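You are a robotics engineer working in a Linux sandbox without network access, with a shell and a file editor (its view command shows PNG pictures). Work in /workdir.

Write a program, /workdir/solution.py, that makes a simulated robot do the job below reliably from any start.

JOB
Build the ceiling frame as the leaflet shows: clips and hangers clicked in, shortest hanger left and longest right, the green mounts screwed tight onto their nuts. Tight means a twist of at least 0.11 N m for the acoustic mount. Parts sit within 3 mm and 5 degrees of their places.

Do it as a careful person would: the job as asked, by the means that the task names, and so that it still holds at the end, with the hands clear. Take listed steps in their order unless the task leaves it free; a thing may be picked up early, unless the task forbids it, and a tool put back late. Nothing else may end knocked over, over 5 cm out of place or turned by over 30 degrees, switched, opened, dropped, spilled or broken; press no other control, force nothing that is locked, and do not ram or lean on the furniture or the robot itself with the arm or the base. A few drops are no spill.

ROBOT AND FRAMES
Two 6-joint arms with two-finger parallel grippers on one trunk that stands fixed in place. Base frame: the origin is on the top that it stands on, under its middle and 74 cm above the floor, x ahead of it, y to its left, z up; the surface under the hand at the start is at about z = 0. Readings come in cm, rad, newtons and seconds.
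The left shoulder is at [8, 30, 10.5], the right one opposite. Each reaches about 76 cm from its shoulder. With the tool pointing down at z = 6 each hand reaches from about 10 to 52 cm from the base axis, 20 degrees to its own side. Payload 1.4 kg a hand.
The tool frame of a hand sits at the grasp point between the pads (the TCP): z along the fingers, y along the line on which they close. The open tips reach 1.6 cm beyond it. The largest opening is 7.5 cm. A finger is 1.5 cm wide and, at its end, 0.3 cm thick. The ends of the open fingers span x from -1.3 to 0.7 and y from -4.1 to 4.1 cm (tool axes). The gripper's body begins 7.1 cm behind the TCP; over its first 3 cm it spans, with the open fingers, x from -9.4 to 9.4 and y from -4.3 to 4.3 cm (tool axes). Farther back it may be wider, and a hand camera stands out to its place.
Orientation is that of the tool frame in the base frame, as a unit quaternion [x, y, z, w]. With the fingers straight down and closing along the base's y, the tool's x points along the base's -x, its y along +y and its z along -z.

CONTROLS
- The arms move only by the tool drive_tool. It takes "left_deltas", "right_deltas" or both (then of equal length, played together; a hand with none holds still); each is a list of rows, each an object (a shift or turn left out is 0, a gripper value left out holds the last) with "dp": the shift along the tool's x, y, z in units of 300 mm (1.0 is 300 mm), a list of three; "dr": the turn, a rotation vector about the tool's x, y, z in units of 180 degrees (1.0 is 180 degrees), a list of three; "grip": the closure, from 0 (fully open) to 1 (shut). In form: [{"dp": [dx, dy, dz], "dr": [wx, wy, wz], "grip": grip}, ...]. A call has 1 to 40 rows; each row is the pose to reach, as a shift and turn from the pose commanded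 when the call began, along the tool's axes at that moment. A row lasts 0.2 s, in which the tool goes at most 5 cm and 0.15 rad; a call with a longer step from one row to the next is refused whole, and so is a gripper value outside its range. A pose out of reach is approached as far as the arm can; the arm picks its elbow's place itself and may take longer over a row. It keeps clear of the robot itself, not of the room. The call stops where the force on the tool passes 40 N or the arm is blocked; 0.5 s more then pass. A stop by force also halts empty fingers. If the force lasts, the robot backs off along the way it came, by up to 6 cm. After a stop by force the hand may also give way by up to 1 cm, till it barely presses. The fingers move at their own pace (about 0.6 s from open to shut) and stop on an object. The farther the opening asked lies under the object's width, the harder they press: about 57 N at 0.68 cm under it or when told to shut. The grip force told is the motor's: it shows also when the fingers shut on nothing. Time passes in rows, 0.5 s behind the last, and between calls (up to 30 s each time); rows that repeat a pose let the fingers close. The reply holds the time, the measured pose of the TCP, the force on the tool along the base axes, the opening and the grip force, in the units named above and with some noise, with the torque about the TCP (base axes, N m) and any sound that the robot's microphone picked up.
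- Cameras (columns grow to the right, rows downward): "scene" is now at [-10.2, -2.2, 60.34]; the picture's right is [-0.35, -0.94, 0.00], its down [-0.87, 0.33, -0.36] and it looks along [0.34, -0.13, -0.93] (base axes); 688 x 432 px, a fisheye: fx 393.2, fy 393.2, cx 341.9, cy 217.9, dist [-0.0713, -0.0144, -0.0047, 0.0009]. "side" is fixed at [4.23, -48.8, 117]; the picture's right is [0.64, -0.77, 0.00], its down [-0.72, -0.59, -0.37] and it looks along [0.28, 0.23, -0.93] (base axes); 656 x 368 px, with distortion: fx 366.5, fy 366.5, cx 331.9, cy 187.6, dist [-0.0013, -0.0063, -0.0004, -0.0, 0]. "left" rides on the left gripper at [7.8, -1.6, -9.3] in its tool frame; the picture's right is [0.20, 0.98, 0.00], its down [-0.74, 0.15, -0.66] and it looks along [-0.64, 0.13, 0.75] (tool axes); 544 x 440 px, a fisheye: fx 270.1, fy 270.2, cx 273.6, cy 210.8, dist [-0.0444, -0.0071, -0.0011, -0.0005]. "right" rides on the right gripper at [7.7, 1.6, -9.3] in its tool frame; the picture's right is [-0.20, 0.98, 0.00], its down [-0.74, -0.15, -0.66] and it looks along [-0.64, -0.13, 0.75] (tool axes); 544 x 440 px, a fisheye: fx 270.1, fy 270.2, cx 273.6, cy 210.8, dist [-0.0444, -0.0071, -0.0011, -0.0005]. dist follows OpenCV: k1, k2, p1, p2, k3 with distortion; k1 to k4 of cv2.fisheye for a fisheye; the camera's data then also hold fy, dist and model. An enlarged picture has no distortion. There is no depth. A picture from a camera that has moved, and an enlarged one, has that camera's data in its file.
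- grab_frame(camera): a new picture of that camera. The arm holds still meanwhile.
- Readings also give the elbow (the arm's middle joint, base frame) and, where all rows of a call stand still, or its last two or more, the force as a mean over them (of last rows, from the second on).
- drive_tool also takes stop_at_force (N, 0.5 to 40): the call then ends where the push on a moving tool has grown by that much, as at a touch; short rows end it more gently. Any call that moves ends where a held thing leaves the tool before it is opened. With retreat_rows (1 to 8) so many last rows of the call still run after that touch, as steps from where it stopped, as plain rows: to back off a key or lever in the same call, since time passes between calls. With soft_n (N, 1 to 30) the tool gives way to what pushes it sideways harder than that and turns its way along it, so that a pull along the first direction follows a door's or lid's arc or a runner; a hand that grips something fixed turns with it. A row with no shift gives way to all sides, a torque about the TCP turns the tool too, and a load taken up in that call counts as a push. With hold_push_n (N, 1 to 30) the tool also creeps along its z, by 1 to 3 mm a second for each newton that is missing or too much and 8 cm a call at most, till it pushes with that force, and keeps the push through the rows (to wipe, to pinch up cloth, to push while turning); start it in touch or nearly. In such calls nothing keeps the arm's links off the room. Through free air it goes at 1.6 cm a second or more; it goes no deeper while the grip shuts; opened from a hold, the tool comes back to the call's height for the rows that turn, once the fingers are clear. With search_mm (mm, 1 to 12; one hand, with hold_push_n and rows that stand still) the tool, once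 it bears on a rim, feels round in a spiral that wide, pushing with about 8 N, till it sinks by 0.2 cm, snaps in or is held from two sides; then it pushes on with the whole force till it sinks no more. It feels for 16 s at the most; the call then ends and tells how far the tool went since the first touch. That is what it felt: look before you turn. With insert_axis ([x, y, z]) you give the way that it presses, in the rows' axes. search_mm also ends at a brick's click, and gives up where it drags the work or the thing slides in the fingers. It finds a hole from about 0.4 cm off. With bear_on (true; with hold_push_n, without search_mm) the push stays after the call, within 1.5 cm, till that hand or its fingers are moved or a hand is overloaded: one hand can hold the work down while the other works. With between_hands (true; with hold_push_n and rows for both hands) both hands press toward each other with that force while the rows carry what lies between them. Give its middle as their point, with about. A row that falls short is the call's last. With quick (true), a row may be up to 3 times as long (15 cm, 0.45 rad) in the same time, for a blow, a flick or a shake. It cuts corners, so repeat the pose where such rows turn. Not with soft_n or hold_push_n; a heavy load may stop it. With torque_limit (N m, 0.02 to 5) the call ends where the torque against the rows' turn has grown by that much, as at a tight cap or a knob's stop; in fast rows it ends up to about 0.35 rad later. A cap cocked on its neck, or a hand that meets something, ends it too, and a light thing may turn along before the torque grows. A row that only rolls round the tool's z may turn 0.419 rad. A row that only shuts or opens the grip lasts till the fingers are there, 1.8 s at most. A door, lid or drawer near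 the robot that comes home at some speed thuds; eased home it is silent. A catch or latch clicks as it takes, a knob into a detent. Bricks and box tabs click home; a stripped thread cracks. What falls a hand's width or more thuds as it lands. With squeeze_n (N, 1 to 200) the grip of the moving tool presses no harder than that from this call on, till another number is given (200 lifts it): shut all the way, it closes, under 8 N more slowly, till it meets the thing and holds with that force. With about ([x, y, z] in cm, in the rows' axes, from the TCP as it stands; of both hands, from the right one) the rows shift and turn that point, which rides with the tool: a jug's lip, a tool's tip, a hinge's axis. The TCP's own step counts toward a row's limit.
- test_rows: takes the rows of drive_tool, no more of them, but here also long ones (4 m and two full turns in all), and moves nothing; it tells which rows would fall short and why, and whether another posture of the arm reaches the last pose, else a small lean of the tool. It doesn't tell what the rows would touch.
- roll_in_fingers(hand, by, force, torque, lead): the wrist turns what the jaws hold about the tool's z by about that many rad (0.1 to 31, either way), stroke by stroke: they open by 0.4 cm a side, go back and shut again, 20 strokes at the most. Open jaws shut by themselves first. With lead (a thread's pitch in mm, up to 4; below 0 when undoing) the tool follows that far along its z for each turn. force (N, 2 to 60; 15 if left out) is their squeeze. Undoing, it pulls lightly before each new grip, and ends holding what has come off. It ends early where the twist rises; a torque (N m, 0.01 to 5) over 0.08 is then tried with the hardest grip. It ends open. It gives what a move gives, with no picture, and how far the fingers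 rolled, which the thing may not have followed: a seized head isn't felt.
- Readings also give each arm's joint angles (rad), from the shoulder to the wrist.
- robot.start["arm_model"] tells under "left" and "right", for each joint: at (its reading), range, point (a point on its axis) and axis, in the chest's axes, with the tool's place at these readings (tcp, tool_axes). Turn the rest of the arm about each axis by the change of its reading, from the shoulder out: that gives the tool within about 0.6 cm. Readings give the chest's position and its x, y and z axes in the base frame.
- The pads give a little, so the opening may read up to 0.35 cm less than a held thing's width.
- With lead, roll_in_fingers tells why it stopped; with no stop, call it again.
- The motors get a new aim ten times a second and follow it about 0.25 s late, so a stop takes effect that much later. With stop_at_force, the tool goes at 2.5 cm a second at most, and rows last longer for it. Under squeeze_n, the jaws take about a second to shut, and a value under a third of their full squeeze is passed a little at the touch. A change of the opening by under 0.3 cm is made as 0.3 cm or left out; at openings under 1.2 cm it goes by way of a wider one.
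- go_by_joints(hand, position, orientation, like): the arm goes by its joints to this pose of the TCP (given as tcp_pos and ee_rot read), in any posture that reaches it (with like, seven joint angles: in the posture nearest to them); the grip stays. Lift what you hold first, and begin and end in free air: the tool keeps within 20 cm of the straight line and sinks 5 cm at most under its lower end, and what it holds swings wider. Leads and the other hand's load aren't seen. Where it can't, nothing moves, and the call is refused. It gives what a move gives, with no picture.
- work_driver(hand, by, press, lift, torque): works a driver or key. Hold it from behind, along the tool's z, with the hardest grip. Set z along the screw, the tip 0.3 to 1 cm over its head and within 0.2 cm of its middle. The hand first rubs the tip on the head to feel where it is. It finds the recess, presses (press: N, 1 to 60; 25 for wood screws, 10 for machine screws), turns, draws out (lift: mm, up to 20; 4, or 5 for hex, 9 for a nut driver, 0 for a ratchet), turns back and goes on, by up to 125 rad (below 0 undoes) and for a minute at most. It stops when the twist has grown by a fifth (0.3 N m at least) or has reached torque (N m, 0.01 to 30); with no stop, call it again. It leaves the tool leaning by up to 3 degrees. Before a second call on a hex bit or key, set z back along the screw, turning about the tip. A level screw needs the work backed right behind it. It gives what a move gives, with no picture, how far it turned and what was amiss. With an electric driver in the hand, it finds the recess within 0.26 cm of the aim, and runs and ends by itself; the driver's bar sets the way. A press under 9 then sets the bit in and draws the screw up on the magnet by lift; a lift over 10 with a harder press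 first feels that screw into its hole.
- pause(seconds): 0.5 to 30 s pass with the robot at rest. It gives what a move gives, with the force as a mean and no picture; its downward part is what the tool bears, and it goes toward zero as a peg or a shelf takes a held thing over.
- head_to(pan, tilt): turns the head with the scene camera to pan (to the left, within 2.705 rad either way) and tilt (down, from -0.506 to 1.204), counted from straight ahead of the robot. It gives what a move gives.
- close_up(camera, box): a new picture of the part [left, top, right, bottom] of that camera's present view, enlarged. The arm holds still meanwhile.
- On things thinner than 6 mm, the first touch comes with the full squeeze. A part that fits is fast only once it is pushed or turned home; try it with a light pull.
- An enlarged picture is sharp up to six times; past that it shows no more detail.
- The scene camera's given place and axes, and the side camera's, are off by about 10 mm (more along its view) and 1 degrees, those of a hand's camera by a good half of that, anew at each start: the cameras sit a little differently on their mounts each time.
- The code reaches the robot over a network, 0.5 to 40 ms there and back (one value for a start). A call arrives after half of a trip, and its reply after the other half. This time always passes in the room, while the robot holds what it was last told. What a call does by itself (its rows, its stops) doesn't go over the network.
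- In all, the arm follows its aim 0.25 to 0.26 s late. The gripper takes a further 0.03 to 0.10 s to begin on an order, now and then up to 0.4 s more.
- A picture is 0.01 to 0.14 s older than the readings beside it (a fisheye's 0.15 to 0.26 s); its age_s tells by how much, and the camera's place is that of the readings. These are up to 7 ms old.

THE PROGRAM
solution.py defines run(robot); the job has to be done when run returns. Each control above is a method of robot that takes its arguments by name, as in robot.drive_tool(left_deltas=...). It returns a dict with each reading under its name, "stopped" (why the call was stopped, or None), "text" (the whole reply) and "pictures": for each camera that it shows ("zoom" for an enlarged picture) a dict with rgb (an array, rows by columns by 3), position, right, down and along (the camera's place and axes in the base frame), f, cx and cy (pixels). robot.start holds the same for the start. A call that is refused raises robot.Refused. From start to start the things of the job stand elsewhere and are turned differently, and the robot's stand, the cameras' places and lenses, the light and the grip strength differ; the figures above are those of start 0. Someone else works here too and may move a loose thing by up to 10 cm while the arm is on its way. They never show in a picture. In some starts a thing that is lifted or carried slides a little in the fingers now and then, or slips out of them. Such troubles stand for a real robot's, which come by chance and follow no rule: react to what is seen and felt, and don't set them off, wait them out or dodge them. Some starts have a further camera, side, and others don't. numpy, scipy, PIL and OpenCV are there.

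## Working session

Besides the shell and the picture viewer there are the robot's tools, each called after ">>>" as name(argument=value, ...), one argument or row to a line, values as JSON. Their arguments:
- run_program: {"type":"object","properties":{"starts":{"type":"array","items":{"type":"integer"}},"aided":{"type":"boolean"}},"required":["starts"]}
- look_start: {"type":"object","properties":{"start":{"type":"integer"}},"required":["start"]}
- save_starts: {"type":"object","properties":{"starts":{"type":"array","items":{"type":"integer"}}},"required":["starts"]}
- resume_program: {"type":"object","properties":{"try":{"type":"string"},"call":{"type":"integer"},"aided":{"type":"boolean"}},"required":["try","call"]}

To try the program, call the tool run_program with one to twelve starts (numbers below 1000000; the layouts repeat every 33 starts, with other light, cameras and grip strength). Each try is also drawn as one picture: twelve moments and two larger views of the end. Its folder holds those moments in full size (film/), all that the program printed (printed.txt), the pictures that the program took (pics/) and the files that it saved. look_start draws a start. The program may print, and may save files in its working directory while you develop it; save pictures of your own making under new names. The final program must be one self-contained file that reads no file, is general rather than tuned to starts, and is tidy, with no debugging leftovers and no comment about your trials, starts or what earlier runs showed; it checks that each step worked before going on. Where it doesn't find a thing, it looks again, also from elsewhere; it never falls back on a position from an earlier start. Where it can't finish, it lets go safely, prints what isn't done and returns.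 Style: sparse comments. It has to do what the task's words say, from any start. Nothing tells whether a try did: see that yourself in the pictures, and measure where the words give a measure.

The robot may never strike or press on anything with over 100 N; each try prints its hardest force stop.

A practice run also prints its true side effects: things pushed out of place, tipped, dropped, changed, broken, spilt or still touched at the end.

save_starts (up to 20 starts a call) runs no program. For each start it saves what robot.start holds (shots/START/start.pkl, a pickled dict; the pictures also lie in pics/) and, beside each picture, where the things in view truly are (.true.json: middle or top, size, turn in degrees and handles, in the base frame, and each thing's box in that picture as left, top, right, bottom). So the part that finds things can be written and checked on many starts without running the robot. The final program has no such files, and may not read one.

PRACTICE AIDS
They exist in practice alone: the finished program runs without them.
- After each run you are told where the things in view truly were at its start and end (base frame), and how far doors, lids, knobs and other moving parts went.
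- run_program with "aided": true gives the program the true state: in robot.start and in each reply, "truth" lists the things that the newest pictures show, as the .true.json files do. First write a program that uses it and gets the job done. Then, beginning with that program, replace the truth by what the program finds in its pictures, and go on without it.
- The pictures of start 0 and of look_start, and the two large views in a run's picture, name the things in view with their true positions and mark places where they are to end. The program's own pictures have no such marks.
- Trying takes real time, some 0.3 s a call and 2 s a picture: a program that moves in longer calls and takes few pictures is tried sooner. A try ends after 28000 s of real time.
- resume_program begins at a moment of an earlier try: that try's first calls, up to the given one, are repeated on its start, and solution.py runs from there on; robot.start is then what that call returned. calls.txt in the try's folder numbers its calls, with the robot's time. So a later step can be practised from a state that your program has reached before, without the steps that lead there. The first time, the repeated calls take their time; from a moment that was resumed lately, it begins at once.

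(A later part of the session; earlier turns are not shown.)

>>> run_program(
  starts=[4,8,10,13,15,16,17,22,24,25,26,39],
  aided=true,
)

```text
start 4: the program ran to its end; ended at 2150 s after 1278 calls; force stops 0; side effects: none; picture: runs/048_start4/film.png
truly, at the start (base frame, cm): long channel middle [27.5, -40.4, 0.9], turned 176.0 degrees; long channel middle [39.3, -49.5, 0.9], turned -1.0 degrees; short channel middle [33.0, 4.9, 0.9], turned -2.0 degrees; short channel middle [39.5, 14.3, 0.9], turned -3.0 degrees; short channel middle [30.5, 21.3, 0.9], turned 0.0 degrees; saddle clip middle [15.6, -48.8, 1.6], turned -103.0 degrees; saddle clip middle [25.0, -63.1, 1.6], turned -55.0 degrees; saddle clip middle [32.9, -57.0, 1.6], turned -69.0 degrees; saddle clip middle [44.1, -71.9, 1.6], turned -71.0 degrees; saddle clip middle [41.0, -58.4, 1.6], turned -98.0 degrees; saddle clip middle [49.5, -59.0, 1.6], turned -5.0 degrees; short hanger middle [18.5, 38.5, 1.3], turned 175.0 degrees; medium hanger middle [54.9, 37.1, 1.3], turned 106.0 degrees; long hanger middle [11.0, 16.6, 1.0], turned -162.0 degrees; acoustic mount middle [55.4, 6.5, 1.5], turned -7.0 degrees; acoustic mount middle [61.2, 13.1, 1.5], turned -152.0 degrees
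truly, at the end (base frame, cm): long channel middle [28.8, -17.0, 2.1], turned -90.0 degrees; long channel middle [43.2, -17.0, 2.1], turned 90.0 degrees; short channel middle [36.0, -27.5, 3.9], turned 0.0 degrees; short channel middle [36.0, -17.0, 3.9], turned 0.0 degrees; short channel middle [36.0, -6.5, 3.9], turned 0.0 degrees; saddle clip middle [28.8, -27.5, 3.5], turned -90.0 degrees; saddle clip middle [28.8, -17.0, 3.5], turned 90.0 degrees; saddle clip middle [43.2, -27.5, 3.5], turned -90.0 degrees; saddle clip middle [43.2, -6.5, 3.5], turned 90.0 degrees; saddle clip middle [43.2, -17.0, 3.5], turned -89.0 degrees; saddle clip middle [28.8, -6.5, 3.5], turned -90.0 degrees; short hanger middle [36.0, -6.5, 7.0], turned 0.0 degrees; medium hanger middle [36.0, -17.0, 8.0], turned -1.0 degrees; long hanger middle [36.0, -27.5, 9.0], turned 0.0 degrees; acoustic mount middle [36.0, -6.5, 11.0], turned 10.0 degrees; acoustic mount middle [36.0, -17.0, 13.0], turned -161.0 degrees
274: INJECTED short channel [ 3. 21. 10.]
277: Setback: the short channel is gone
393: Setback: the clip is gone
448: INJECTED clip [  3. -30.   9.]
451: Setback: the clip is gone
631: INJECTED short hanger [-10.  51.   6.]
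634: Setback: the short hanger is gone
1010: INJECTED mount [19. 37.  7.]
1013: Setback: the mount is gone
1278: The ceiling frame is built.
real 3004 s, cpu 343 s

start 8: the program ran to its end; ended at 2254 s after 1360 calls; force stops 0; side effects: none; picture: runs/048_start8/film.png
truly, at the start (base frame, cm): long channel middle [33.1, -0.8, 0.9], turned -2.0 degrees; long channel middle [25.0, -8.6, 0.9], turned 178.0 degrees; short channel middle [29.9, 46.7, 0.9], turned 3.0 degrees; short channel middle [33.0, 54.5, 0.9], turned 0.0 degrees; short channel middle [35.6, 62.3, 0.9], turned 0.0 degrees; saddle clip middle [3.7, -12.0, 1.6], turned 140.0 degrees; saddle clip middle [23.5, -21.1, 1.6], turned 131.0 degrees; saddle clip middle [34.6, -22.7, 1.6], turned -13.0 degrees; saddle clip middle [23.2, -32.6, 1.6], turned 111.0 degrees; saddle clip middle [46.2, -11.0, 1.6], turned -27.0 degrees; saddle clip middle [45.6, -27.9, 1.6], turned -44.0 degrees; short hanger middle [34.3, 78.4, 1.3], turned -147.0 degrees; medium hanger middle [50.5, 69.6, 1.3], turned -11.0 degrees; long hanger middle [15.3, 75.2, 1.0], turned -23.0 degrees; acoustic mount middle [46.9, 46.3, 1.5], turned -7.0 degrees; acoustic mount middle [62.5, 50.8, 1.5], turned 33.0 degrees
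truly, at the end (base frame, cm): long channel middle [28.7, 23.0, 2.1], turned -90.0 degrees; long channel middle [43.2, 23.0, 2.1], turned 90.0 degrees; short channel middle [36.0, 33.5, 3.9], turned 0.0 degrees; short channel middle [36.0, 23.0, 3.9], turned 0.0 degrees; short channel middle [36.0, 12.5, 3.9], turned 0.0 degrees; saddle clip middle [43.2, 23.0, 3.5], turned -89.0 degrees; saddle clip middle [28.7, 23.0, 3.5], turned -90.0 degrees; saddle clip middle [28.7, 12.5, 3.5], turned 90.0 degrees; saddle clip middle [28.8, 33.5, 3.5], turned -89.0 degrees; saddle clip middle [43.2, 12.5, 3.5], turned -90.0 degrees; saddle clip middle [43.2, 33.5, 3.5], turned 91.0 degrees; short hanger middle [36.0, 33.5, 7.0], turned 0.0 degrees; medium hanger middle [36.0, 23.0, 8.0], turned 0.0 degrees; long hanger middle [36.0, 12.5, 9.0], turned 0.0 degrees; acoustic mount middle [36.0, 33.5, 11.0], turned 110.0 degrees; acoustic mount middle [36.0, 23.0, 13.0], turned 15.0 degrees
594: INJECTED clip [ 7. -0. 10.]
597: Setback: the clip is gone
697: Setback: the clip does not go in
892: INJECTED long hanger [-12.  43.   9.]
895: Setback: the long hanger is gone
1046: INJECTED mount [ 0. -4. 19.]
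1049: Setback: the mount is gone
1360: The ceiling frame is built.
real 3236 s, cpu 370 s

start 10: the program ran to its end; ended at 2443 s after 1542 calls; force stops 0; side effects: none; picture: runs/048_start10/film.png
truly, at the start (base frame, cm): long channel middle [35.6, -41.2, 0.9], turned 0.0 degrees; long channel middle [29.6, -49.1, 0.9], turned -6.0 degrees; short channel middle [35.4, 15.3, 0.9], turned 104.0 degrees; short channel middle [14.7, -4.2, 0.9], turned 108.0 degrees; short channel middle [12.3, 17.1, 0.9], turned 0.0 degrees; saddle clip middle [26.0, -62.0, 1.6], turned -75.0 degrees; saddle clip middle [19.2, -60.3, 1.6], turned 86.0 degrees; saddle clip middle [33.0, -57.6, 1.6], turned -91.0 degrees; saddle clip middle [26.1, -72.9, 1.6], turned 125.0 degrees; saddle clip middle [41.7, -58.2, 1.6], turned -109.0 degrees; saddle clip middle [52.7, -58.5, 1.6], turned 153.0 degrees; short hanger middle [35.5, 35.8, 1.3], turned -54.0 degrees; medium hanger middle [47.5, 36.0, 1.3], turned -71.0 degrees; long hanger middle [18.0, 27.6, 1.0], turned -44.0 degrees; acoustic mount middle [46.5, 8.2, 1.5], turned 140.0 degrees; acoustic mount middle [56.0, 12.4, 1.5], turned -19.0 degrees
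truly, at the end (base frame, cm): long channel middle [43.2, -17.0, 2.1], turned 90.0 degrees; long channel middle [28.8, -17.0, 2.1], turned 90.0 degrees; short channel middle [36.0, -17.0, 3.9], turned 180.0 degrees; short channel middle [36.0, -27.5, 3.9], turned 0.0 degrees; short channel middle [36.0, -6.5, 3.9], turned 0.0 degrees; saddle clip middle [28.8, -6.5, 3.5], turned -90.0 degrees; saddle clip middle [28.8, -27.5, 3.5], turned 90.0 degrees; saddle clip middle [28.8, -17.0, 3.5], turned -90.0 degrees; saddle clip middle [43.2, -27.5, 3.5], turned -90.0 degrees; saddle clip middle [43.2, -6.5, 3.5], turned -90.0 degrees; saddle clip middle [43.2, -17.0, 3.5], turned 90.0 degrees; short hanger middle [36.0, -6.5, 7.0], turned -1.0 degrees; medium hanger middle [36.0, -17.0, 8.0], turned 180.0 degrees; long hanger middle [36.0, -27.5, 9.0], turned -1.0 degrees; acoustic mount middle [36.0, -6.5, 11.0], turned -112.0 degrees; acoustic mount middle [36.0, -17.0, 13.0], turned -23.0 degrees
248: Setback: the short channel does not go in
250: INJECTED short channel [-1. 10.  8.]
253: Setback: the short channel is gone
351: Setback: the short channel does not go in
528: INJECTED clip [-13. -32.   6.]
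531: Setback: the clip is gone
659: Setback: the clip is gone
853: Setback: the medium hanger is gone
899: INJECTED medium hanger [-19.  12.  14.]
902: Setback: the medium hanger is gone
1112: INJECTED mount [-0.  7. 17.]
1115: Setback: the mount is gone
1542: The ceiling frame is built.
real 3193 s, cpu 335 s

start 13: the program ran to its end; ended at 2426 s after 1532 calls; force stops 0; side effects: none; picture: runs/048_start13/film.png
truly, at the start (base frame, cm): long channel middle [21.4, -50.5, 0.9], turned 175.0 degrees; long channel middle [39.5, -59.0, 0.9], turned 178.0 degrees; short channel middle [34.7, -4.1, 0.9], turned 0.0 degrees; short channel middle [35.5, 7.4, 0.9], turned -5.0 degrees; short channel middle [12.2, 2.3, 0.9], turned 69.0 degrees; saddle clip middle [15.2, -60.9, 1.6], turned 20.0 degrees; saddle clip middle [22.9, -72.8, 1.6], turned -39.0 degrees; saddle clip middle [31.4, -68.8, 1.6], turned -92.0 degrees; saddle clip middle [30.7, -76.7, 1.6], turned -92.0 degrees; saddle clip middle [47.1, -71.2, 1.6], turned -99.0 degrees; saddle clip middle [38.3, -67.3, 1.6], turned -92.0 degrees; short hanger middle [44.8, 26.5, 1.3], turned 128.0 degrees; medium hanger middle [44.6, 19.5, 1.3], turned 99.0 degrees; long hanger middle [31.8, 19.6, 1.0], turned 104.0 degrees; acoustic mount middle [54.5, -0.6, 1.5], turned -148.0 degrees; acoustic mount middle [64.5, -0.5, 1.5], turned 57.0 degrees
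truly, at the end (base frame, cm): long channel middle [28.8, -26.9, 2.1], turned -90.0 degrees; long channel middle [43.2, -27.0, 2.1], turned -90.0 degrees; short channel middle [36.0, -27.0, 3.9], turned 0.0 degrees; short channel middle [36.0, -37.5, 3.9], turned 0.0 degrees; short channel middle [36.0, -16.5, 3.9], turned 0.0 degrees; saddle clip middle [28.8, -26.9, 3.5], turned 90.0 degrees; saddle clip middle [28.8, -37.4, 3.5], turned 91.0 degrees; saddle clip middle [28.8, -16.4, 3.5], turned -90.0 degrees; saddle clip middle [43.2, -37.5, 3.5], turned 91.0 degrees; saddle clip middle [43.3, -16.5, 3.5], turned -90.0 degrees; saddle clip middle [43.2, -27.0, 3.5], turned -90.0 degrees; short hanger middle [36.0, -16.5, 7.0], turned -180.0 degrees; medium hanger middle [36.0, -27.0, 8.0], turned -1.0 degrees; long hanger middle [36.0, -37.5, 9.0], turned 0.0 degrees; acoustic mount middle [36.0, -16.5, 11.0], turned -54.0 degrees; acoustic mount middle [36.0, -27.0, 13.0], turned 47.0 degrees
482: INJECTED clip [ 12. -30.  12.]
485: Setback: the clip is gone
623: Setback: the clip does not go in
723: Setback: the clip does not go in
742: Setback: the clip does not go in
783: Setback: the clip does not go in
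828: Setback: the short hanger is gone
858: INJECTED short hanger [-1. 13. 14.]
861: Setback: the short hanger is gone
1118: INJECTED mount [ 0. -3. 19.]
1121: Setback: the mount is gone
1138: Setback: the right hand has met something
1532: The ceiling frame is built.
real 3380 s, cpu 378 s

start 15: the program ran to its end; ended at 2818 s after 1678 calls; force stops 0; side effects: none; picture: runs/048_start15/film.png
truly, at the start (base frame, cm): long channel middle [36.4, -40.9, 0.9], turned -1.0 degrees; long channel middle [39.1, -75.8, 0.9], turned 178.0 degrees; short channel middle [33.9, 6.6, 0.9], turned -2.0 degrees; short channel middle [31.8, 15.2, 0.9], turned 3.0 degrees; short channel middle [26.5, 22.6, 0.9], turned 0.0 degrees; saddle clip middle [19.5, -50.3, 1.6], turned 158.0 degrees; saddle clip middle [11.6, -59.1, 1.6], turned -36.0 degrees; saddle clip middle [35.2, -59.4, 1.6], turned -131.0 degrees; saddle clip middle [25.7, -59.0, 1.6], turned 81.0 degrees; saddle clip middle [40.4, -48.9, 1.6], turned -24.0 degrees; saddle clip middle [40.8, -67.6, 1.6], turned 18.0 degrees; short hanger middle [37.7, 37.0, 1.3], turned -123.0 degrees; medium hanger middle [50.2, 37.0, 1.3], turned -148.0 degrees; long hanger middle [21.0, 34.3, 1.0], turned 133.0 degrees; acoustic mount middle [59.5, 9.1, 1.5], turned 127.0 degrees; acoustic mount middle [48.8, 19.6, 1.5], turned -177.0 degrees
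truly, at the end (base frame, cm): long channel middle [28.9, -17.0, 2.1], turned 90.0 degrees; long channel middle [43.2, -17.0, 2.1], turned -90.0 degrees; short channel middle [36.0, -27.5, 3.9], turned 0.0 degrees; short channel middle [36.0, -6.5, 3.9], turned 0.0 degrees; short channel middle [36.0, -17.0, 3.9], turned -180.0 degrees; saddle clip middle [43.2, -6.5, 3.5], turned 90.0 degrees; saddle clip middle [28.9, -17.0, 3.5], turned 90.0 degrees; saddle clip middle [43.2, -27.5, 3.5], turned -90.0 degrees; saddle clip middle [28.9, -6.5, 3.5], turned 89.0 degrees; saddle clip middle [43.2, -17.0, 3.5], turned 90.0 degrees; saddle clip middle [28.9, -27.5, 3.5], turned 89.0 degrees; short hanger middle [36.0, -6.5, 7.0], turned 0.0 degrees; medium hanger middle [36.0, -17.0, 8.0], turned 0.0 degrees; long hanger middle [36.0, -27.5, 9.0], turned 0.0 degrees; acoustic mount middle [36.0, -6.5, 11.0], turned 121.0 degrees; acoustic mount middle [19.1, -51.6, 1.7], turned 41.0 degrees
218: Setback: the long channel is gone
220: Setback: the right arm was stopped: stopped in row 1 (right hand): the held thing left the tool; the commanded pose is now the measured one
241: INJECTED long channel [5. 2. 7.]
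244: Setback: the long channel is gone
264: Setback: the long channel is gone
284: Setback: the long channel is gone
470: INJECTED clip [ -6. -18.  10.]
473: Setback: the clip is gone
595: Setback: the clip does not go in
1022: INJECTED mount [11. 31. 11.]
1025: Setback: the mount is gone
1676: Setback: the mount is gone
1678: Not done: mount
real 3662 s, cpu 558 s

start 16: the program ran to its end; ended at 2182 s after 1403 calls; force stops 0; side effects: none; picture: runs/048_start16/film.png
truly, at the start (base frame, cm): long channel middle [31.2, 1.1, 0.9], turned -1.0 degrees; long channel middle [39.1, -7.2, 0.9], turned -179.0 degrees; short channel middle [21.6, 42.7, 0.9], turned -171.0 degrees; short channel middle [29.0, 51.4, 0.9], turned 1.0 degrees; short channel middle [34.2, 59.8, 0.9], turned 2.0 degrees; saddle clip middle [11.3, -2.9, 1.6], turned 1.0 degrees; saddle clip middle [28.7, -15.5, 1.6], turned -62.0 degrees; saddle clip middle [43.0, -20.7, 1.6], turned -87.0 degrees; saddle clip middle [30.7, -30.5, 1.6], turned 114.0 degrees; saddle clip middle [59.9, -3.6, 1.6], turned 46.0 degrees; saddle clip middle [45.0, -29.3, 1.6], turned -105.0 degrees; short hanger middle [34.6, 78.9, 1.3], turned 159.0 degrees; medium hanger middle [31.2, 70.2, 1.3], turned 35.0 degrees; long hanger middle [14.4, 71.8, 1.0], turned -15.0 degrees; acoustic mount middle [45.8, 48.9, 1.5], turned -48.0 degrees; acoustic mount middle [56.7, 54.2, 1.5], turned -44.0 degrees
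truly, at the end (base frame, cm): long channel middle [28.8, 23.0, 2.1], turned -90.0 degrees; long channel middle [43.2, 23.0, 2.1], turned 90.0 degrees; short channel middle [36.1, 33.5, 3.9], turned 180.0 degrees; short channel middle [36.0, 23.0, 3.9], turned 0.0 degrees; short channel middle [36.0, 12.5, 3.9], turned 0.0 degrees; saddle clip middle [43.2, 23.0, 3.5], turned 90.0 degrees; saddle clip middle [28.8, 33.5, 3.5], turned 91.0 degrees; saddle clip middle [43.2, 33.5, 3.5], turned -90.0 degrees; saddle clip middle [28.8, 23.0, 3.5], turned -90.0 degrees; saddle clip middle [43.2, 12.5, 3.5], turned -89.0 degrees; saddle clip middle [28.9, 12.5, 3.5], turned -90.0 degrees; short hanger middle [36.1, 33.5, 7.0], turned 0.0 degrees; medium hanger middle [36.0, 23.0, 8.0], turned 0.0 degrees; long hanger middle [36.0, 12.5, 9.0], turned 180.0 degrees; acoustic mount middle [36.1, 33.5, 11.0], turned -40.0 degrees; acoustic mount middle [36.0, 23.0, 13.0], turned -39.0 degrees
614: Setback: the clip does not go in
626: Setback: the clip does not go in
664: INJECTED clip [  4. -19.  11.]
667: Setback: the clip is gone
785: INJECTED short hanger [-19.  32.   9.]
788: Setback: the short hanger is gone
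1403: The ceiling frame is built.
real 3067 s, cpu 326 s

start 17: the program ran to its end; ended at 2428 s after 1429 calls; force stops 0; side effects: none; picture: runs/048_start17/film.png
truly, at the start (base frame, cm): long channel middle [29.0, -10.1, 0.9], turned 0.0 degrees; long channel middle [25.5, -17.9, 0.9], turned 3.0 degrees; short channel middle [28.6, 34.7, 0.9], turned 4.0 degrees; short channel middle [34.5, 43.5, 0.9], turned -4.0 degrees; short channel middle [26.7, 54.5, 0.9], turned -171.0 degrees; saddle clip middle [24.4, -34.9, 1.6], turned 131.0 degrees; saddle clip middle [30.0, -44.1, 1.6], turned 114.0 degrees; saddle clip middle [30.6, -25.3, 1.6], turned -92.0 degrees; saddle clip middle [37.7, -36.3, 1.6], turned -92.0 degrees; saddle clip middle [42.8, -25.9, 1.6], turned -77.0 degrees; saddle clip middle [48.5, -34.6, 1.6], turned 8.0 degrees; short hanger middle [32.2, 65.4, 1.3], turned 28.0 degrees; medium hanger middle [52.3, 53.2, 1.3], turned -132.0 degrees; long hanger middle [17.5, 65.6, 1.0], turned 152.0 degrees; acoustic mount middle [51.7, 43.0, 1.5], turned -155.0 degrees; acoustic mount middle [64.0, 47.9, 1.5], turned -125.0 degrees
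truly, at the end (base frame, cm): long channel middle [28.8, 13.0, 2.1], turned -90.0 degrees; long channel middle [43.2, 13.0, 2.1], turned -90.0 degrees; short channel middle [36.0, 23.5, 3.9], turned 0.0 degrees; short channel middle [36.0, 13.0, 3.9], turned 0.0 degrees; short channel middle [36.0, 2.5, 3.9], turned 180.0 degrees; saddle clip middle [28.8, 13.0, 3.5], turned -90.0 degrees; saddle clip middle [43.2, 13.0, 3.5], turned -90.0 degrees; saddle clip middle [28.8, 2.5, 3.5], turned -90.0 degrees; saddle clip middle [43.2, 2.5, 3.5], turned -89.0 degrees; saddle clip middle [43.2, 23.5, 3.5], turned 90.0 degrees; saddle clip middle [28.8, 23.5, 3.5], turned 89.0 degrees; short hanger middle [36.0, 23.5, 7.0], turned 0.0 degrees; medium hanger middle [36.0, 13.0, 8.0], turned 180.0 degrees; long hanger middle [36.0, 2.5, 9.0], turned 180.0 degrees; acoustic mount middle [36.0, 23.5, 11.0], turned -132.0 degrees; acoustic mount middle [36.0, 13.0, 13.0], turned -123.0 degrees
226: INJECTED long channel [-12. -24.   6.]
229: Setback: the long channel is gone
450: INJECTED clip [-7. -6. 12.]
453: Setback: the clip is gone
554: Setback: the clip is gone
854: INJECTED short hanger [-19. -17.   8.]
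857: Setback: the short hanger is gone
1429: The ceiling frame is built.
real 3269 s, cpu 375 s

start 22: the program ran to its end; ended at 2257 s after 1377 calls; force stops 0; side effects: none; picture: runs/048_start22/film.png
truly, at the start (base frame, cm): long channel middle [34.7, -29.4, 0.9], turned -2.0 degrees; long channel middle [34.5, -39.0, 0.9], turned -6.0 degrees; short channel middle [10.5, 4.2, 0.9], turned -82.0 degrees; short channel middle [39.4, 49.1, 0.9], turned 10.0 degrees; short channel middle [33.3, 19.8, 0.9], turned 165.0 degrees; saddle clip middle [23.6, -53.1, 1.6], turned 21.0 degrees; saddle clip middle [16.1, -58.4, 1.6], turned -81.0 degrees; saddle clip middle [32.6, -48.4, 1.6], turned -16.0 degrees; saddle clip middle [28.0, -62.5, 1.6], turned 40.0 degrees; saddle clip middle [47.1, -59.2, 1.6], turned 133.0 degrees; saddle clip middle [49.2, -50.6, 1.6], turned -78.0 degrees; short hanger middle [33.9, 37.6, 1.3], turned 18.0 degrees; medium hanger middle [50.4, 40.6, 1.3], turned -97.0 degrees; long hanger middle [22.1, 32.9, 1.0], turned -152.0 degrees; acoustic mount middle [50.9, 14.6, 1.5], turned -110.0 degrees; acoustic mount middle [45.7, 31.1, 1.5], turned -156.0 degrees
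truly, at the end (base frame, cm): long channel middle [28.8, -7.0, 2.1], turned 90.0 degrees; long channel middle [43.3, -7.0, 2.1], turned 90.0 degrees; short channel middle [36.0, -17.5, 3.9], turned 180.0 degrees; short channel middle [36.0, -7.0, 3.9], turned 0.0 degrees; short channel middle [36.1, 3.5, 3.9], turned 180.0 degrees; saddle clip middle [28.8, -17.5, 3.5], turned 90.0 degrees; saddle clip middle [28.8, -7.0, 3.5], turned -90.0 degrees; saddle clip middle [43.3, -17.5, 3.5], turned 90.0 degrees; saddle clip middle [28.8, 3.5, 3.5], turned 90.0 degrees; saddle clip middle [43.3, -7.0, 3.5], turned 90.0 degrees; saddle clip middle [43.3, 3.5, 3.5], turned 90.0 degrees; short hanger middle [36.1, 3.5, 7.0], turned 180.0 degrees; medium hanger middle [36.0, -7.0, 8.0], turned 0.0 degrees; long hanger middle [36.0, -17.5, 9.0], turned 180.0 degrees; acoustic mount middle [36.1, 3.5, 11.0], turned -97.0 degrees; acoustic mount middle [36.0, -7.0, 13.0], turned -67.0 degrees
438: INJECTED clip [  8. -33.   8.]
441: Setback: the clip is gone
912: INJECTED mount [-0. -1. 18.]
915: Setback: the mount is gone
937: Setback: the right hand has met something
947: Setback: the right hand has met something
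958: Setback: the right hand has met something
966: Setback: the right hand has met something
977: Setback: the right hand has met something
981: Setback: the mount is gone
1001: Setback: the fingers do not get to the mount
1301: Setback: the mount does not go in
1377: The ceiling frame is built.
real 3139 s, cpu 304 s

start 24: the program ran to its end; ended at 2454 s after 1502 calls; force stops 0; side effects: none; picture: runs/048_start24/film.png
truly, at the start (base frame, cm): long channel middle [25.0, 2.5, 0.9], turned 161.0 degrees; long channel middle [33.9, -9.8, 0.9], turned -2.0 degrees; short channel middle [36.5, 46.1, 0.9], turned 0.0 degrees; short channel middle [33.9, 54.3, 0.9], turned -2.0 degrees; short channel middle [35.3, 63.6, 0.9], turned 10.0 degrees; saddle clip middle [16.1, -17.8, 1.6], turned -99.0 degrees; saddle clip middle [24.4, -23.2, 1.6], turned -34.0 degrees; saddle clip middle [36.0, -17.7, 1.6], turned -102.0 degrees; saddle clip middle [25.3, -30.7, 1.6], turned 165.0 degrees; saddle clip middle [59.2, -19.4, 1.6], turned 163.0 degrees; saddle clip middle [50.7, -30.3, 1.6], turned 164.0 degrees; short hanger middle [21.1, 73.7, 1.3], turned -81.0 degrees; medium hanger middle [35.9, 77.0, 1.3], turned 51.0 degrees; long hanger middle [7.2, 69.1, 1.0], turned 13.0 degrees; acoustic mount middle [62.8, 48.7, 1.5], turned 163.0 degrees; acoustic mount middle [50.4, 52.8, 1.5], turned 72.0 degrees
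truly, at the end (base frame, cm): long channel middle [43.2, 23.0, 2.1], turned 90.0 degrees; long channel middle [28.9, 23.0, 2.1], turned -90.0 degrees; short channel middle [36.0, 33.5, 3.9], turned 0.0 degrees; short channel middle [36.0, 12.5, 3.9], turned 0.0 degrees; short channel middle [36.0, 23.0, 3.9], turned 0.0 degrees; saddle clip middle [43.2, 33.5, 3.5], turned 90.0 degrees; saddle clip middle [28.9, 33.5, 3.5], turned -90.0 degrees; saddle clip middle [28.9, 23.0, 3.5], turned -91.0 degrees; saddle clip middle [28.9, 12.5, 3.5], turned 90.0 degrees; saddle clip middle [43.2, 12.5, 3.5], turned -90.0 degrees; saddle clip middle [43.2, 23.0, 3.5], turned 91.0 degrees; short hanger middle [36.0, 33.5, 7.0], turned 0.0 degrees; medium hanger middle [36.0, 23.0, 8.0], turned 0.0 degrees; long hanger middle [36.0, 12.5, 9.0], turned 0.0 degrees; acoustic mount middle [36.0, 33.5, 11.0], turned -101.0 degrees; acoustic mount middle [36.0, 23.0, 13.0], turned 67.0 degrees
181: Setback: the left hand has met something
190: Setback: the left hand has met something
254: Setback: the long channel does not go in
289: INJECTED short channel [ 1.  3. 10.]
292: Setback: the short channel is gone
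484: Setback: the clip does not click in
511: Setback: the clip does not click in
850: INJECTED short hanger [-9. -8. 15.]
853: Setback: the short hanger is gone
882: Setback: the short hanger is not seen in the fingers
1369: INJECTED mount [-12.  43.   6.]
1372: Setback: the mount is gone
1432: Setback: the mount does not go in
1502: The ceiling frame is built.
real 3410 s, cpu 399 s

start 25: the program ran to its end; ended at 2010 s after 1169 calls; force stops 0; side effects: none; picture: runs/048_start25/film.png
truly, at the start (base frame, cm): long channel middle [29.1, -28.8, 0.9], turned -4.0 degrees; long channel middle [35.5, -38.4, 0.9], turned 3.0 degrees; short channel middle [8.9, 11.0, 0.9], turned -12.0 degrees; short channel middle [33.1, 22.4, 0.9], turned -9.0 degrees; short channel middle [33.8, 34.8, 0.9], turned 2.0 degrees; saddle clip middle [24.9, -51.4, 1.6], turned 135.0 degrees; saddle clip middle [16.3, -59.3, 1.6], turned 155.0 degrees; saddle clip middle [33.2, -48.1, 1.6], turned -166.0 degrees; saddle clip middle [33.2, -57.2, 1.6], turned -175.0 degrees; saddle clip middle [40.9, -56.8, 1.6], turned 98.0 degrees; saddle clip middle [50.1, -54.1, 1.6], turned -171.0 degrees; short hanger middle [32.5, 41.0, 3.8], turned 0.0 degrees; medium hanger middle [35.8, 49.6, 1.3], turned -110.0 degrees; long hanger middle [24.9, 45.6, 1.0], turned -118.0 degrees; acoustic mount middle [43.8, 14.0, 1.5], turned -113.0 degrees; acoustic mount middle [58.9, 23.0, 1.5], turned 36.0 degrees
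truly, at the end (base frame, cm): long channel middle [28.8, -7.0, 2.1], turned 90.0 degrees; long channel middle [43.2, -7.0, 2.1], turned 90.0 degrees; short channel middle [36.0, -17.5, 3.9], turned 0.0 degrees; short channel middle [36.0, 3.5, 3.9], turned 0.0 degrees; short channel middle [36.0, -7.0, 3.9], turned 0.0 degrees; saddle clip middle [28.8, -17.5, 3.5], turned -90.0 degrees; saddle clip middle [28.8, -7.0, 3.5], turned -89.0 degrees; saddle clip middle [43.2, -17.5, 3.5], turned -90.0 degrees; saddle clip middle [28.8, 3.5, 3.5], turned -90.0 degrees; saddle clip middle [43.2, -7.0, 3.5], turned 90.0 degrees; saddle clip middle [43.3, 3.5, 3.5], turned -90.0 degrees; short hanger middle [36.0, 3.5, 7.0], turned 0.0 degrees; medium hanger middle [36.0, -7.0, 8.0], turned -1.0 degrees; long hanger middle [36.0, -17.5, 9.0], turned 0.0 degrees; acoustic mount middle [36.0, 3.5, 11.0], turned -102.0 degrees; acoustic mount middle [36.0, -7.0, 13.0], turned 112.0 degrees
638: Setback: the long hanger is gone
1011: INJECTED mount [ 3.  2. 18.]
1014: Setback: the mount is gone
1169: The ceiling frame is built.
real 2811 s, cpu 254 s

start 26: the program ran to its end; ended at 2832 s after 1761 calls; force stops 1, the hardest at 52 N; side effects: none; picture: runs/048_start26/film.png
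truly, at the start (base frame, cm): long channel middle [34.5, -30.8, 0.9], turned 5.0 degrees; long channel middle [36.7, -39.6, 0.9], turned 2.0 degrees; short channel middle [25.1, 17.1, 0.9], turned 3.0 degrees; short channel middle [33.0, 25.3, 0.9], turned -2.0 degrees; short channel middle [24.3, 33.2, 0.9], turned 177.0 degrees; saddle clip middle [13.2, -45.3, 1.6], turned -5.0 degrees; saddle clip middle [9.7, -54.6, 1.6], turned -104.0 degrees; saddle clip middle [32.5, -47.5, 1.6], turned -90.0 degrees; saddle clip middle [21.5, -49.2, 1.6], turned 1.0 degrees; saddle clip middle [38.3, -47.7, 1.6], turned 92.0 degrees; saddle clip middle [31.3, -56.9, 1.6], turned 126.0 degrees; short hanger middle [21.1, 48.5, 1.3], turned 151.0 degrees; medium hanger middle [46.9, 44.3, 1.3], turned -176.0 degrees; long hanger middle [14.0, 41.1, 1.0], turned 179.0 degrees; acoustic mount middle [43.3, 15.9, 1.5], turned 82.0 degrees; acoustic mount middle [59.1, 21.7, 1.5], turned -119.0 degrees
truly, at the end (base frame, cm): long channel middle [28.9, -7.0, 2.1], turned 90.0 degrees; long channel middle [43.3, -6.9, 2.1], turned 90.0 degrees; short channel middle [36.1, -7.0, 3.9], turned 0.0 degrees; short channel middle [36.1, 3.5, 3.9], turned 0.0 degrees; short channel middle [36.0, -17.4, 3.9], turned 0.0 degrees; saddle clip middle [43.3, -17.4, 3.5], turned 90.0 degrees; saddle clip middle [28.9, -17.5, 3.5], turned -90.0 degrees; saddle clip middle [28.9, 3.5, 3.5], turned -90.0 degrees; saddle clip middle [28.9, -7.0, 3.5], turned 90.0 degrees; saddle clip middle [43.3, -6.9, 3.5], turned 90.0 degrees; saddle clip middle [43.3, 3.6, 3.5], turned 91.0 degrees; short hanger middle [36.1, 3.5, 7.0], turned -179.0 degrees; medium hanger middle [36.1, -7.0, 8.0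], turned 180.0 degrees; long hanger middle [36.0, -17.4, 9.0], turned 180.0 degrees; acoustic mount middle [36.1, 3.5, 11.0], turned 81.0 degrees; acoustic mount middle [36.1, -7.0, 13.0], turned -105.0 degrees
138: Setback: the long channel is gone
451: Setback: the clip does not go in
531: Setback: the clip is gone
556: INJECTED clip [  5. -21.  12.]
559: Setback: the clip is gone
847: INJECTED medium hanger [ 4. 36.  6.]
850: Setback: the medium hanger is gone
870: Setback: the left hand has met something
965: Setback: the long hanger is gone
1424: Setback: the mount does not go in
1426: INJECTED mount [  0. -11.  21.]
1429: Setback: the mount is gone
1456: Setback: the right hand has met something
1761: Not done: mount
real 3644 s, cpu 474 s

start 39: the program ran to its end; ended at 2166 s after 1352 calls; force stops 0; side effects: none; picture: runs/048_start39/film.png
truly, at the start (base frame, cm): long channel middle [36.0, -39.8, 0.9], turned 4.0 degrees; long channel middle [52.8, -48.9, 0.9], turned -178.0 degrees; short channel middle [23.7, 39.7, 0.9], turned 6.0 degrees; short channel middle [32.7, 10.6, 0.9], turned -24.0 degrees; short channel middle [33.7, 23.4, 0.9], turned -2.0 degrees; saddle clip middle [14.4, -47.9, 1.6], turned -172.0 degrees; saddle clip middle [12.8, -66.9, 1.6], turned -48.0 degrees; saddle clip middle [37.4, -58.2, 1.6], turned -120.0 degrees; saddle clip middle [32.8, -72.8, 1.6], turned -20.0 degrees; saddle clip middle [55.2, -59.0, 1.6], turned 23.0 degrees; saddle clip middle [28.2, -58.6, 1.6], turned -116.0 degrees; short hanger middle [24.4, 32.2, 3.8], turned 13.0 degrees; medium hanger middle [45.5, 34.3, 1.3], turned -124.0 degrees; long hanger middle [12.6, 17.9, 1.0], turned -161.0 degrees; acoustic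 mount middle [53.3, 4.8, 1.5], turned -84.0 degrees; acoustic mount middle [60.3, 14.0, 1.5], turned 105.0 degrees
truly, at the end (base frame, cm): long channel middle [28.9, -17.0, 2.1], turned 90.0 degrees; long channel middle [43.2, -17.0, 2.1], turned -90.0 degrees; short channel middle [36.0, -17.0, 3.9], turned 180.0 degrees; short channel middle [36.0, -6.5, 3.9], turned 0.0 degrees; short channel middle [36.0, -27.5, 3.9], turned 180.0 degrees; saddle clip middle [28.8, -27.5, 3.5], turned -90.0 degrees; saddle clip middle [28.9, -6.5, 3.5], turned -90.0 degrees; saddle clip middle [43.2, -27.5, 3.5], turned -90.0 degrees; saddle clip middle [43.2, -17.0, 3.5], turned 90.0 degrees; saddle clip middle [43.3, -6.5, 3.5], turned 90.0 degrees; saddle clip middle [28.9, -17.0, 3.5], turned -90.0 degrees; short hanger middle [36.0, -6.5, 7.0], turned 180.0 degrees; medium hanger middle [36.0, -17.0, 8.0], turned 0.0 degrees; long hanger middle [36.0, -27.5, 9.0], turned 0.0 degrees; acoustic mount middle [36.0, -6.5, 11.0], turned -67.0 degrees; acoustic mount middle [36.0, -17.0, 13.0], turned 122.0 degrees
323: INJECTED short channel [-1.  6. 11.]
326: Setback: the short channel is gone
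458: INJECTED clip [  5. -26.  11.]
461: Setback: the clip is gone
1123: Setback: the mount does not go in
1352: The ceiling frame is built.
real 2928 s, cpu 270 s
```

```bash
cd /workdir && grep "INJECT\|EXAM\|HOP\|Setback\|STRAY\|CHANGES\|KNOWN" runs/048_start15/log.txt | awk '$1>1015' | sed 's/  */ /g' | cut -c1-150 | awk 'NR<=26 || /HOP|KNOWN|Setback/' | head -40
```

```text
1021 1583.0 HOP mount left [48.8 19.2 1.5] lean 0 to [15.9 -4.3 3.6] lean 0 w 3.8 spot cost 5.9
1022 1584.4 PRINT INJECTED mount [11. 31. 11.]
1025 1588.6 PRINT Setback: the mount is gone
1029 1595.7 CHANGES [([51.0, 11.0, 2.0], 0.095), ([45.0, -27.0, 4.0], 0.003), ([2.0, -4.0, 2.0], 0.002)]
1036 1601.8 EXAM mount around [15. 28. 2.] score 0.30 at [15. 28.1 1.8] tilt 179 [([23.0, 27.0, 2.0], 0), ([15.0, 28.0, 2.0], 180)]
1044 1615.5 EXAM mount around [11. 31. 9.] score 0.28 at [15. 28.1 1.9] tilt 180 [([15.0, 28.0, 2.0], 180)]
1052 1637.3 EXAM mount around [ 9. -10. 4.] score 0.12 at [ 16.2 -12.2 3.9] tilt 45 []
1060 1656.4 EXAM mount around [-34. 13. 2.] score -0.94 at [-36. 13.5 0.3] tilt 55 []
1060 1656.4 KNOWN mmo(58,26) mmo(60,9) mmo(51,11) missing []
1061 1662.8 HOP mount left [58. 25.8 1.5] lean 24 to [23.1 5.5 3.5] lean 24 w 3.8 spot cost 6.6
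1074 1681.2 HOP mount left [58.1 25.7 1.5] lean 24 to [18.8 15.4 3.5] lean 24 w 3.8 spot cost 6.2
1087 1697.1 HOP mount right [19.2 15.6 1.5] lean 16 to [ 35.6 -27.8 17. ] lean 16 w 3.8 PLACE cost 3.4
1098 1713.6 HOP mount right [18.9 15.6 1.5] lean 16 to [ 35.6 -27.8 17. ] lean 16 w 3.8 PLACE cost 3.1
1186 1919.7 HOP mount left [59.7 8.8 1.5] lean 40 to [ 35.6 -16.8 14.9] lean 40 w 3.8 PLACE cost 6.8
1198 1937.6 HOP mount left [59.4 8.4 1.5] lean 40 to [ 35.6 -16.8 14.9] lean 40 w 3.8 PLACE cost 6.0
1226 1996.0 HOP mount right [ 35.9 -17.3 13. ] lean 16 to [35.8 -6.9 13. ] lean 16 w 3.8 PLACE cost 3.3
1237 2008.8 HOP mount right [ 35.9 -17.3 13.1] lean 16 to [35.8 -6.9 13. ] lean 16 w 3.8 PLACE cost 3.0
1320 2218.0 HOP mount left [51.1 10.7 1.5] lean 22 to [50.9 10.9 3.5] lean 22 w 3.2 rough spot cost -0.5
1344 2255.5 HOP mount left [42. 28.1 1.5] lean 1 to [42. 28.1 3.5] lean 1 w 3.2 rough spot cost -0.9
1364 2285.7 HOP mount left [31.2 23. 1.5] lean 4 to [31.1 23. 3.5] lean 4 w 3.2 rough spot cost -0.9
1384 2319.2 HOP mount left [27.3 17.5 1.5] lean 12 to [27.2 17.4 3.5] lean 12 w 3.2 rough spot cost -0.9
1405 2357.7 HOP mount left [14.7 9. 1.5] lean 2 to [14.7 9. 3.5] lean 2 w 3.2 rough spot cost -0.9
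1425 2387.7 HOP mount left [25.9 16.8 1.5] lean 3 to [25.9 16.9 3.5] lean 3 w 3.2 rough spot cost -0.9
1446 2418.3 HOP mount right [15.1 5.6 1.5] lean 2 to [15.1 5.6 3.5] lean 2 w 3.2 rough spot cost -0.9
1467 2455.6 HOP mount right [ 13.7 -10.1 1.5] lean 11 to [ 13.7 -10.3 3.5] lean 11 w 3.2 rough spot cost -0.9
1487 2485.9 HOP mount right [14.4 -4.2 1.5] lean 1 to [14.4 -4.2 3.5] lean 1 w 3.2 rough spot cost -0.9
1507 2518.1 HOP mount right [ 17.9 -10.6 1.5] lean 3 to [ 17.9 -10.6 3.5] lean 3 w 3.2 rough spot cost -0.9
1526 2554.3 HOP mount right [ 28.5 -45.3 1.5] lean 12 to [ 28.5 -45.4 3.5] lean 12 w 3.2 rough spot cost -0.9
1546 2588.1 HOP mount right [ 17.5 -50.1 1.5] lean 12 to [ 17.6 -50.1 3.5] lean 12 w 3.2 rough spot cost -0.8
1567 2622.2 HOP mount right [ 27.6 -45.2 1.5] lean 13 to [ 27.5 -45.1 3.5] lean 13 w 3.2 rough spot cost -0.8
1587 2658.0 HOP mount right [16.8 -5.8 1.5] lean 5 to [16.9 -5.7 3.5] lean 5 w 3.2 rough spot cost -0.9
1607 2691.3 HOP mount right [16. -0.6 1.5] lean 2 to [16. -0.6 3.5] lean 2 w 3.2 rough spot cost -1.0
1627 2730.0 HOP mount right [ 22.5 -40.9 1.5] lean 3 to [ 22.5 -40.9 3.5] lean 3 w 3.2 rough spot cost -1.0
1647 2760.8 HOP mount right [ 19.4 -50.4 1.5] lean 6 to [ 19.5 -50.3 3.5] lean 6 w 3.2 rough spot cost -0.9
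1667 2791.9 HOP mount right [ 29.2 -39.9 1.5] lean 2 to [ 29.2 -39.9 3.5] lean 2 w 3.2 rough spot cost -0.9
1676 2814.8 PRINT Setback: the mount is gone
```

```bash
cd /workdir && grep "INJECT\|EXAM\|HOP\|Setback\|CHANGES\|KNOWN\|hardest" runs/048_start26/log.txt | awk '$1>1420' | sed 's/  */ /g' | cut -c1-130 | awk 'NR<=14 || /KNOWN/ || !/EXAM|CHANGES/' | head -30; grep -m1 "hardest" runs/048_start26/log.txt | cut -c1-260
```

```text
1421 2253.7 . drive r 2 [ 35.97 -17.5 18.04] F [-1.7 -0.2 -1.1] M [-0.04 0.03 -0.06] w 3.66 57.8 stops so far: 1, the hardest at 5
1422 2271.0 . drive r 2 {'hold_push_n': 8, 'search_mm': 4, 'insert_axis': [0.2893250072559595, 0.015247064214829138, 0.95710948548
1423 2272.7 . drive r 6 [ 36.06 -17.43 18.07] F [0.8 0.4 1.4] M [-0.01 0.06 -0.01] w 3.66 57.8 stops so far: 1, the hardest at 52 
1424 2274.4 . drive r 6 [ 36.35 -17.36 21.81] F [-1.3 -1.8 -0.8] M [ 0. 0.01 -0.01] w 3.66 57.9 stops so far: 1, the hardest at 52
1424 2274.4 PRINT Setback: the mount does not go in
1425 2275.4 HOP mount right [15.9 1.4 1.5] lean 16 to [ 36.2 -19.1 17. ] lean 16 w 3.8 PLACE cost 3.0
1426 2276.2 . drive r 1 [ 36.34 -17.51 21.25] F [-1. 0.2 0. ] M [ 0.01 0.01 -0.02] w 3.66 58.1 stops so far: 1, the hardest at 52 
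1426 2276.2 PRINT INJECTED mount [ 0. -11. 21.]
1427 2277.3 . drive r 2 [ 36.33 -17.51 21.15] F [-0.6 -0.2 -1.5] M [ 0.02 0.02 -0.01] w 7.46 0.1 stops so far: 1, the hardest at 5
1429 2280.2 . drive r 2 [ 36.33 -17.47 21.14] F [0.2 0.4 0. ] M [-0.04 0.02 -0.03] w 0.0 44.7 stops so far: 1, the hardest at 52 N
1429 2280.2 PRINT Setback: the mount is gone
1431 2284.8 . drive r 15 [ 18.96 -49.42 13.4 ] F [ 0.2 -1.1 0.9] M [0.02 0. 0. ] w 0.0 44.8 stops so far: 1, the hardest at 52 N
1433 2285.8 CHANGES [([42.0, -20.0, 4.0], 0.025)]
1437 2293.3 . drive r 27 [ 37.82 -25.89 16.71] F [2.4 0.2 1.5] M [ 0.04 0.04 -0.02] w 7.49 0.0 stops so far: 1, the hardest at 52 
1439 2300.2 . drive r 31 [ 33.87 -15.63 20.51] F [-0.9 0.8 -1.2] M [-0.02 -0.02 0.03] w 7.49 0.0 stops so far: 1, the hardest at 5
1441 2312.7 . drive r 12 [ 18.65 -49.47 13.67] F [1.4 0.5 0.7] M [0.03 0.01 0. ] w 7.49 0.0 stops so far: 1, the hardest at 52 N
1445 2316.8 . drive r 12 [ 29.74 -19.96 28.63] F [-0.6 -0.2 -2. ] M [-0.01 -0.01 0.01] w 7.49 0.1 stops so far: 1, the hardest at 
1447 2318.0 . drive r 3 [ 27.69 -18.62 33.63] F [-1.1 0.4 -2.3] M [-0.03 -0.03 0. ] w 7.49 0.0 stops so far: 1, the hardest at 52 
1448 2318.0 KNOWN mmo(40,-20) missing []
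1449 2326.9 HOP mount right [ 39.9 -19.6 5.9] lean 69 to [ 47.5 -45.6 2.3] lean 41 w 3.2 spot cost 17.2
1450 2334.1 . drive r 18 [ 38.08 -22.92 9. ] F [-0.9 -0.1 0.7] M [-0.04 0.09 -0.07] w 4.29 0.1 stops so far: 1, the hardest at 52 
1452 2335.8 . drive r 4 [ 38.72 -21.25 8.02] F [-0.3 0.6 0.5] M [0. 0.02 0.02] w 4.29 0.0 stops so far: 1, the hardest at 52 N
1454 2337.7 . drive r 5 [ 39. -19.96 7.33] F [-3.3 -8. 5.1] M [-0.18 -0.01 -0.1 ] w 4.26 0.0 stops so far: 1, the hardest at 52 N
1455 2338.8 . drive r 3 [ 39. -19.9 7.27] F [ -6.7 -10.3 7.1] M [-0.23 -0.01 -0.2 ] w 4.26 0.0 stops so far: 1, the hardest at 52 
1456 2340.4 . drive r 5 [ 39.68 -18.35 8.81] F [ 0. -0.5 -0.6] M [-0.05 -0.02 -0.04] w 4.29 0.0 stops so far: 1, the hardest at 52
1456 2340.4 PRINT Setback: the right hand has met something
1457 2341.4 HOP mount right [ 39.7 -19.6 5.4] lean 13 to [ 39.9 -20. 7.5] lean 13 w 3.2 rough spot cost 0.2
1458 2349.7 . drive r 6 [ 38.51 -21.72 10.54] F [-1.2 2. -0.3] M [-0.01 -0.04 -0.01] w 4.29 0.0 stops so far: 1, the hardest at 52
1459 2353.7 . drive r 16 [ 39. -18.44 11.28] F [ 1.9 -0.1 0.2] M [ 0.03 -0.03 0.03] w 5.41 0.1 stops so far: 1, the hardest at 52 
1461 2355.2 HOP mount right [ 39.6 -19.2 5.5] lean 14 to [ 39.7 -19.9 7.5] lean 14 w 3.2 rough spot cost 0.2
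 870 1256.3  . drive l 6  [37.88 23.07  2.02] F [-1.1  1.2  1.2] M [-0.16 -0.01  0.  ] w 3.17 0.1 the left forearm leant on something, up to 17 N | stops so far: 1, the hardest at 52 N | stopped in row 5 (left hand): the force on the tool passed its limit at 5
```

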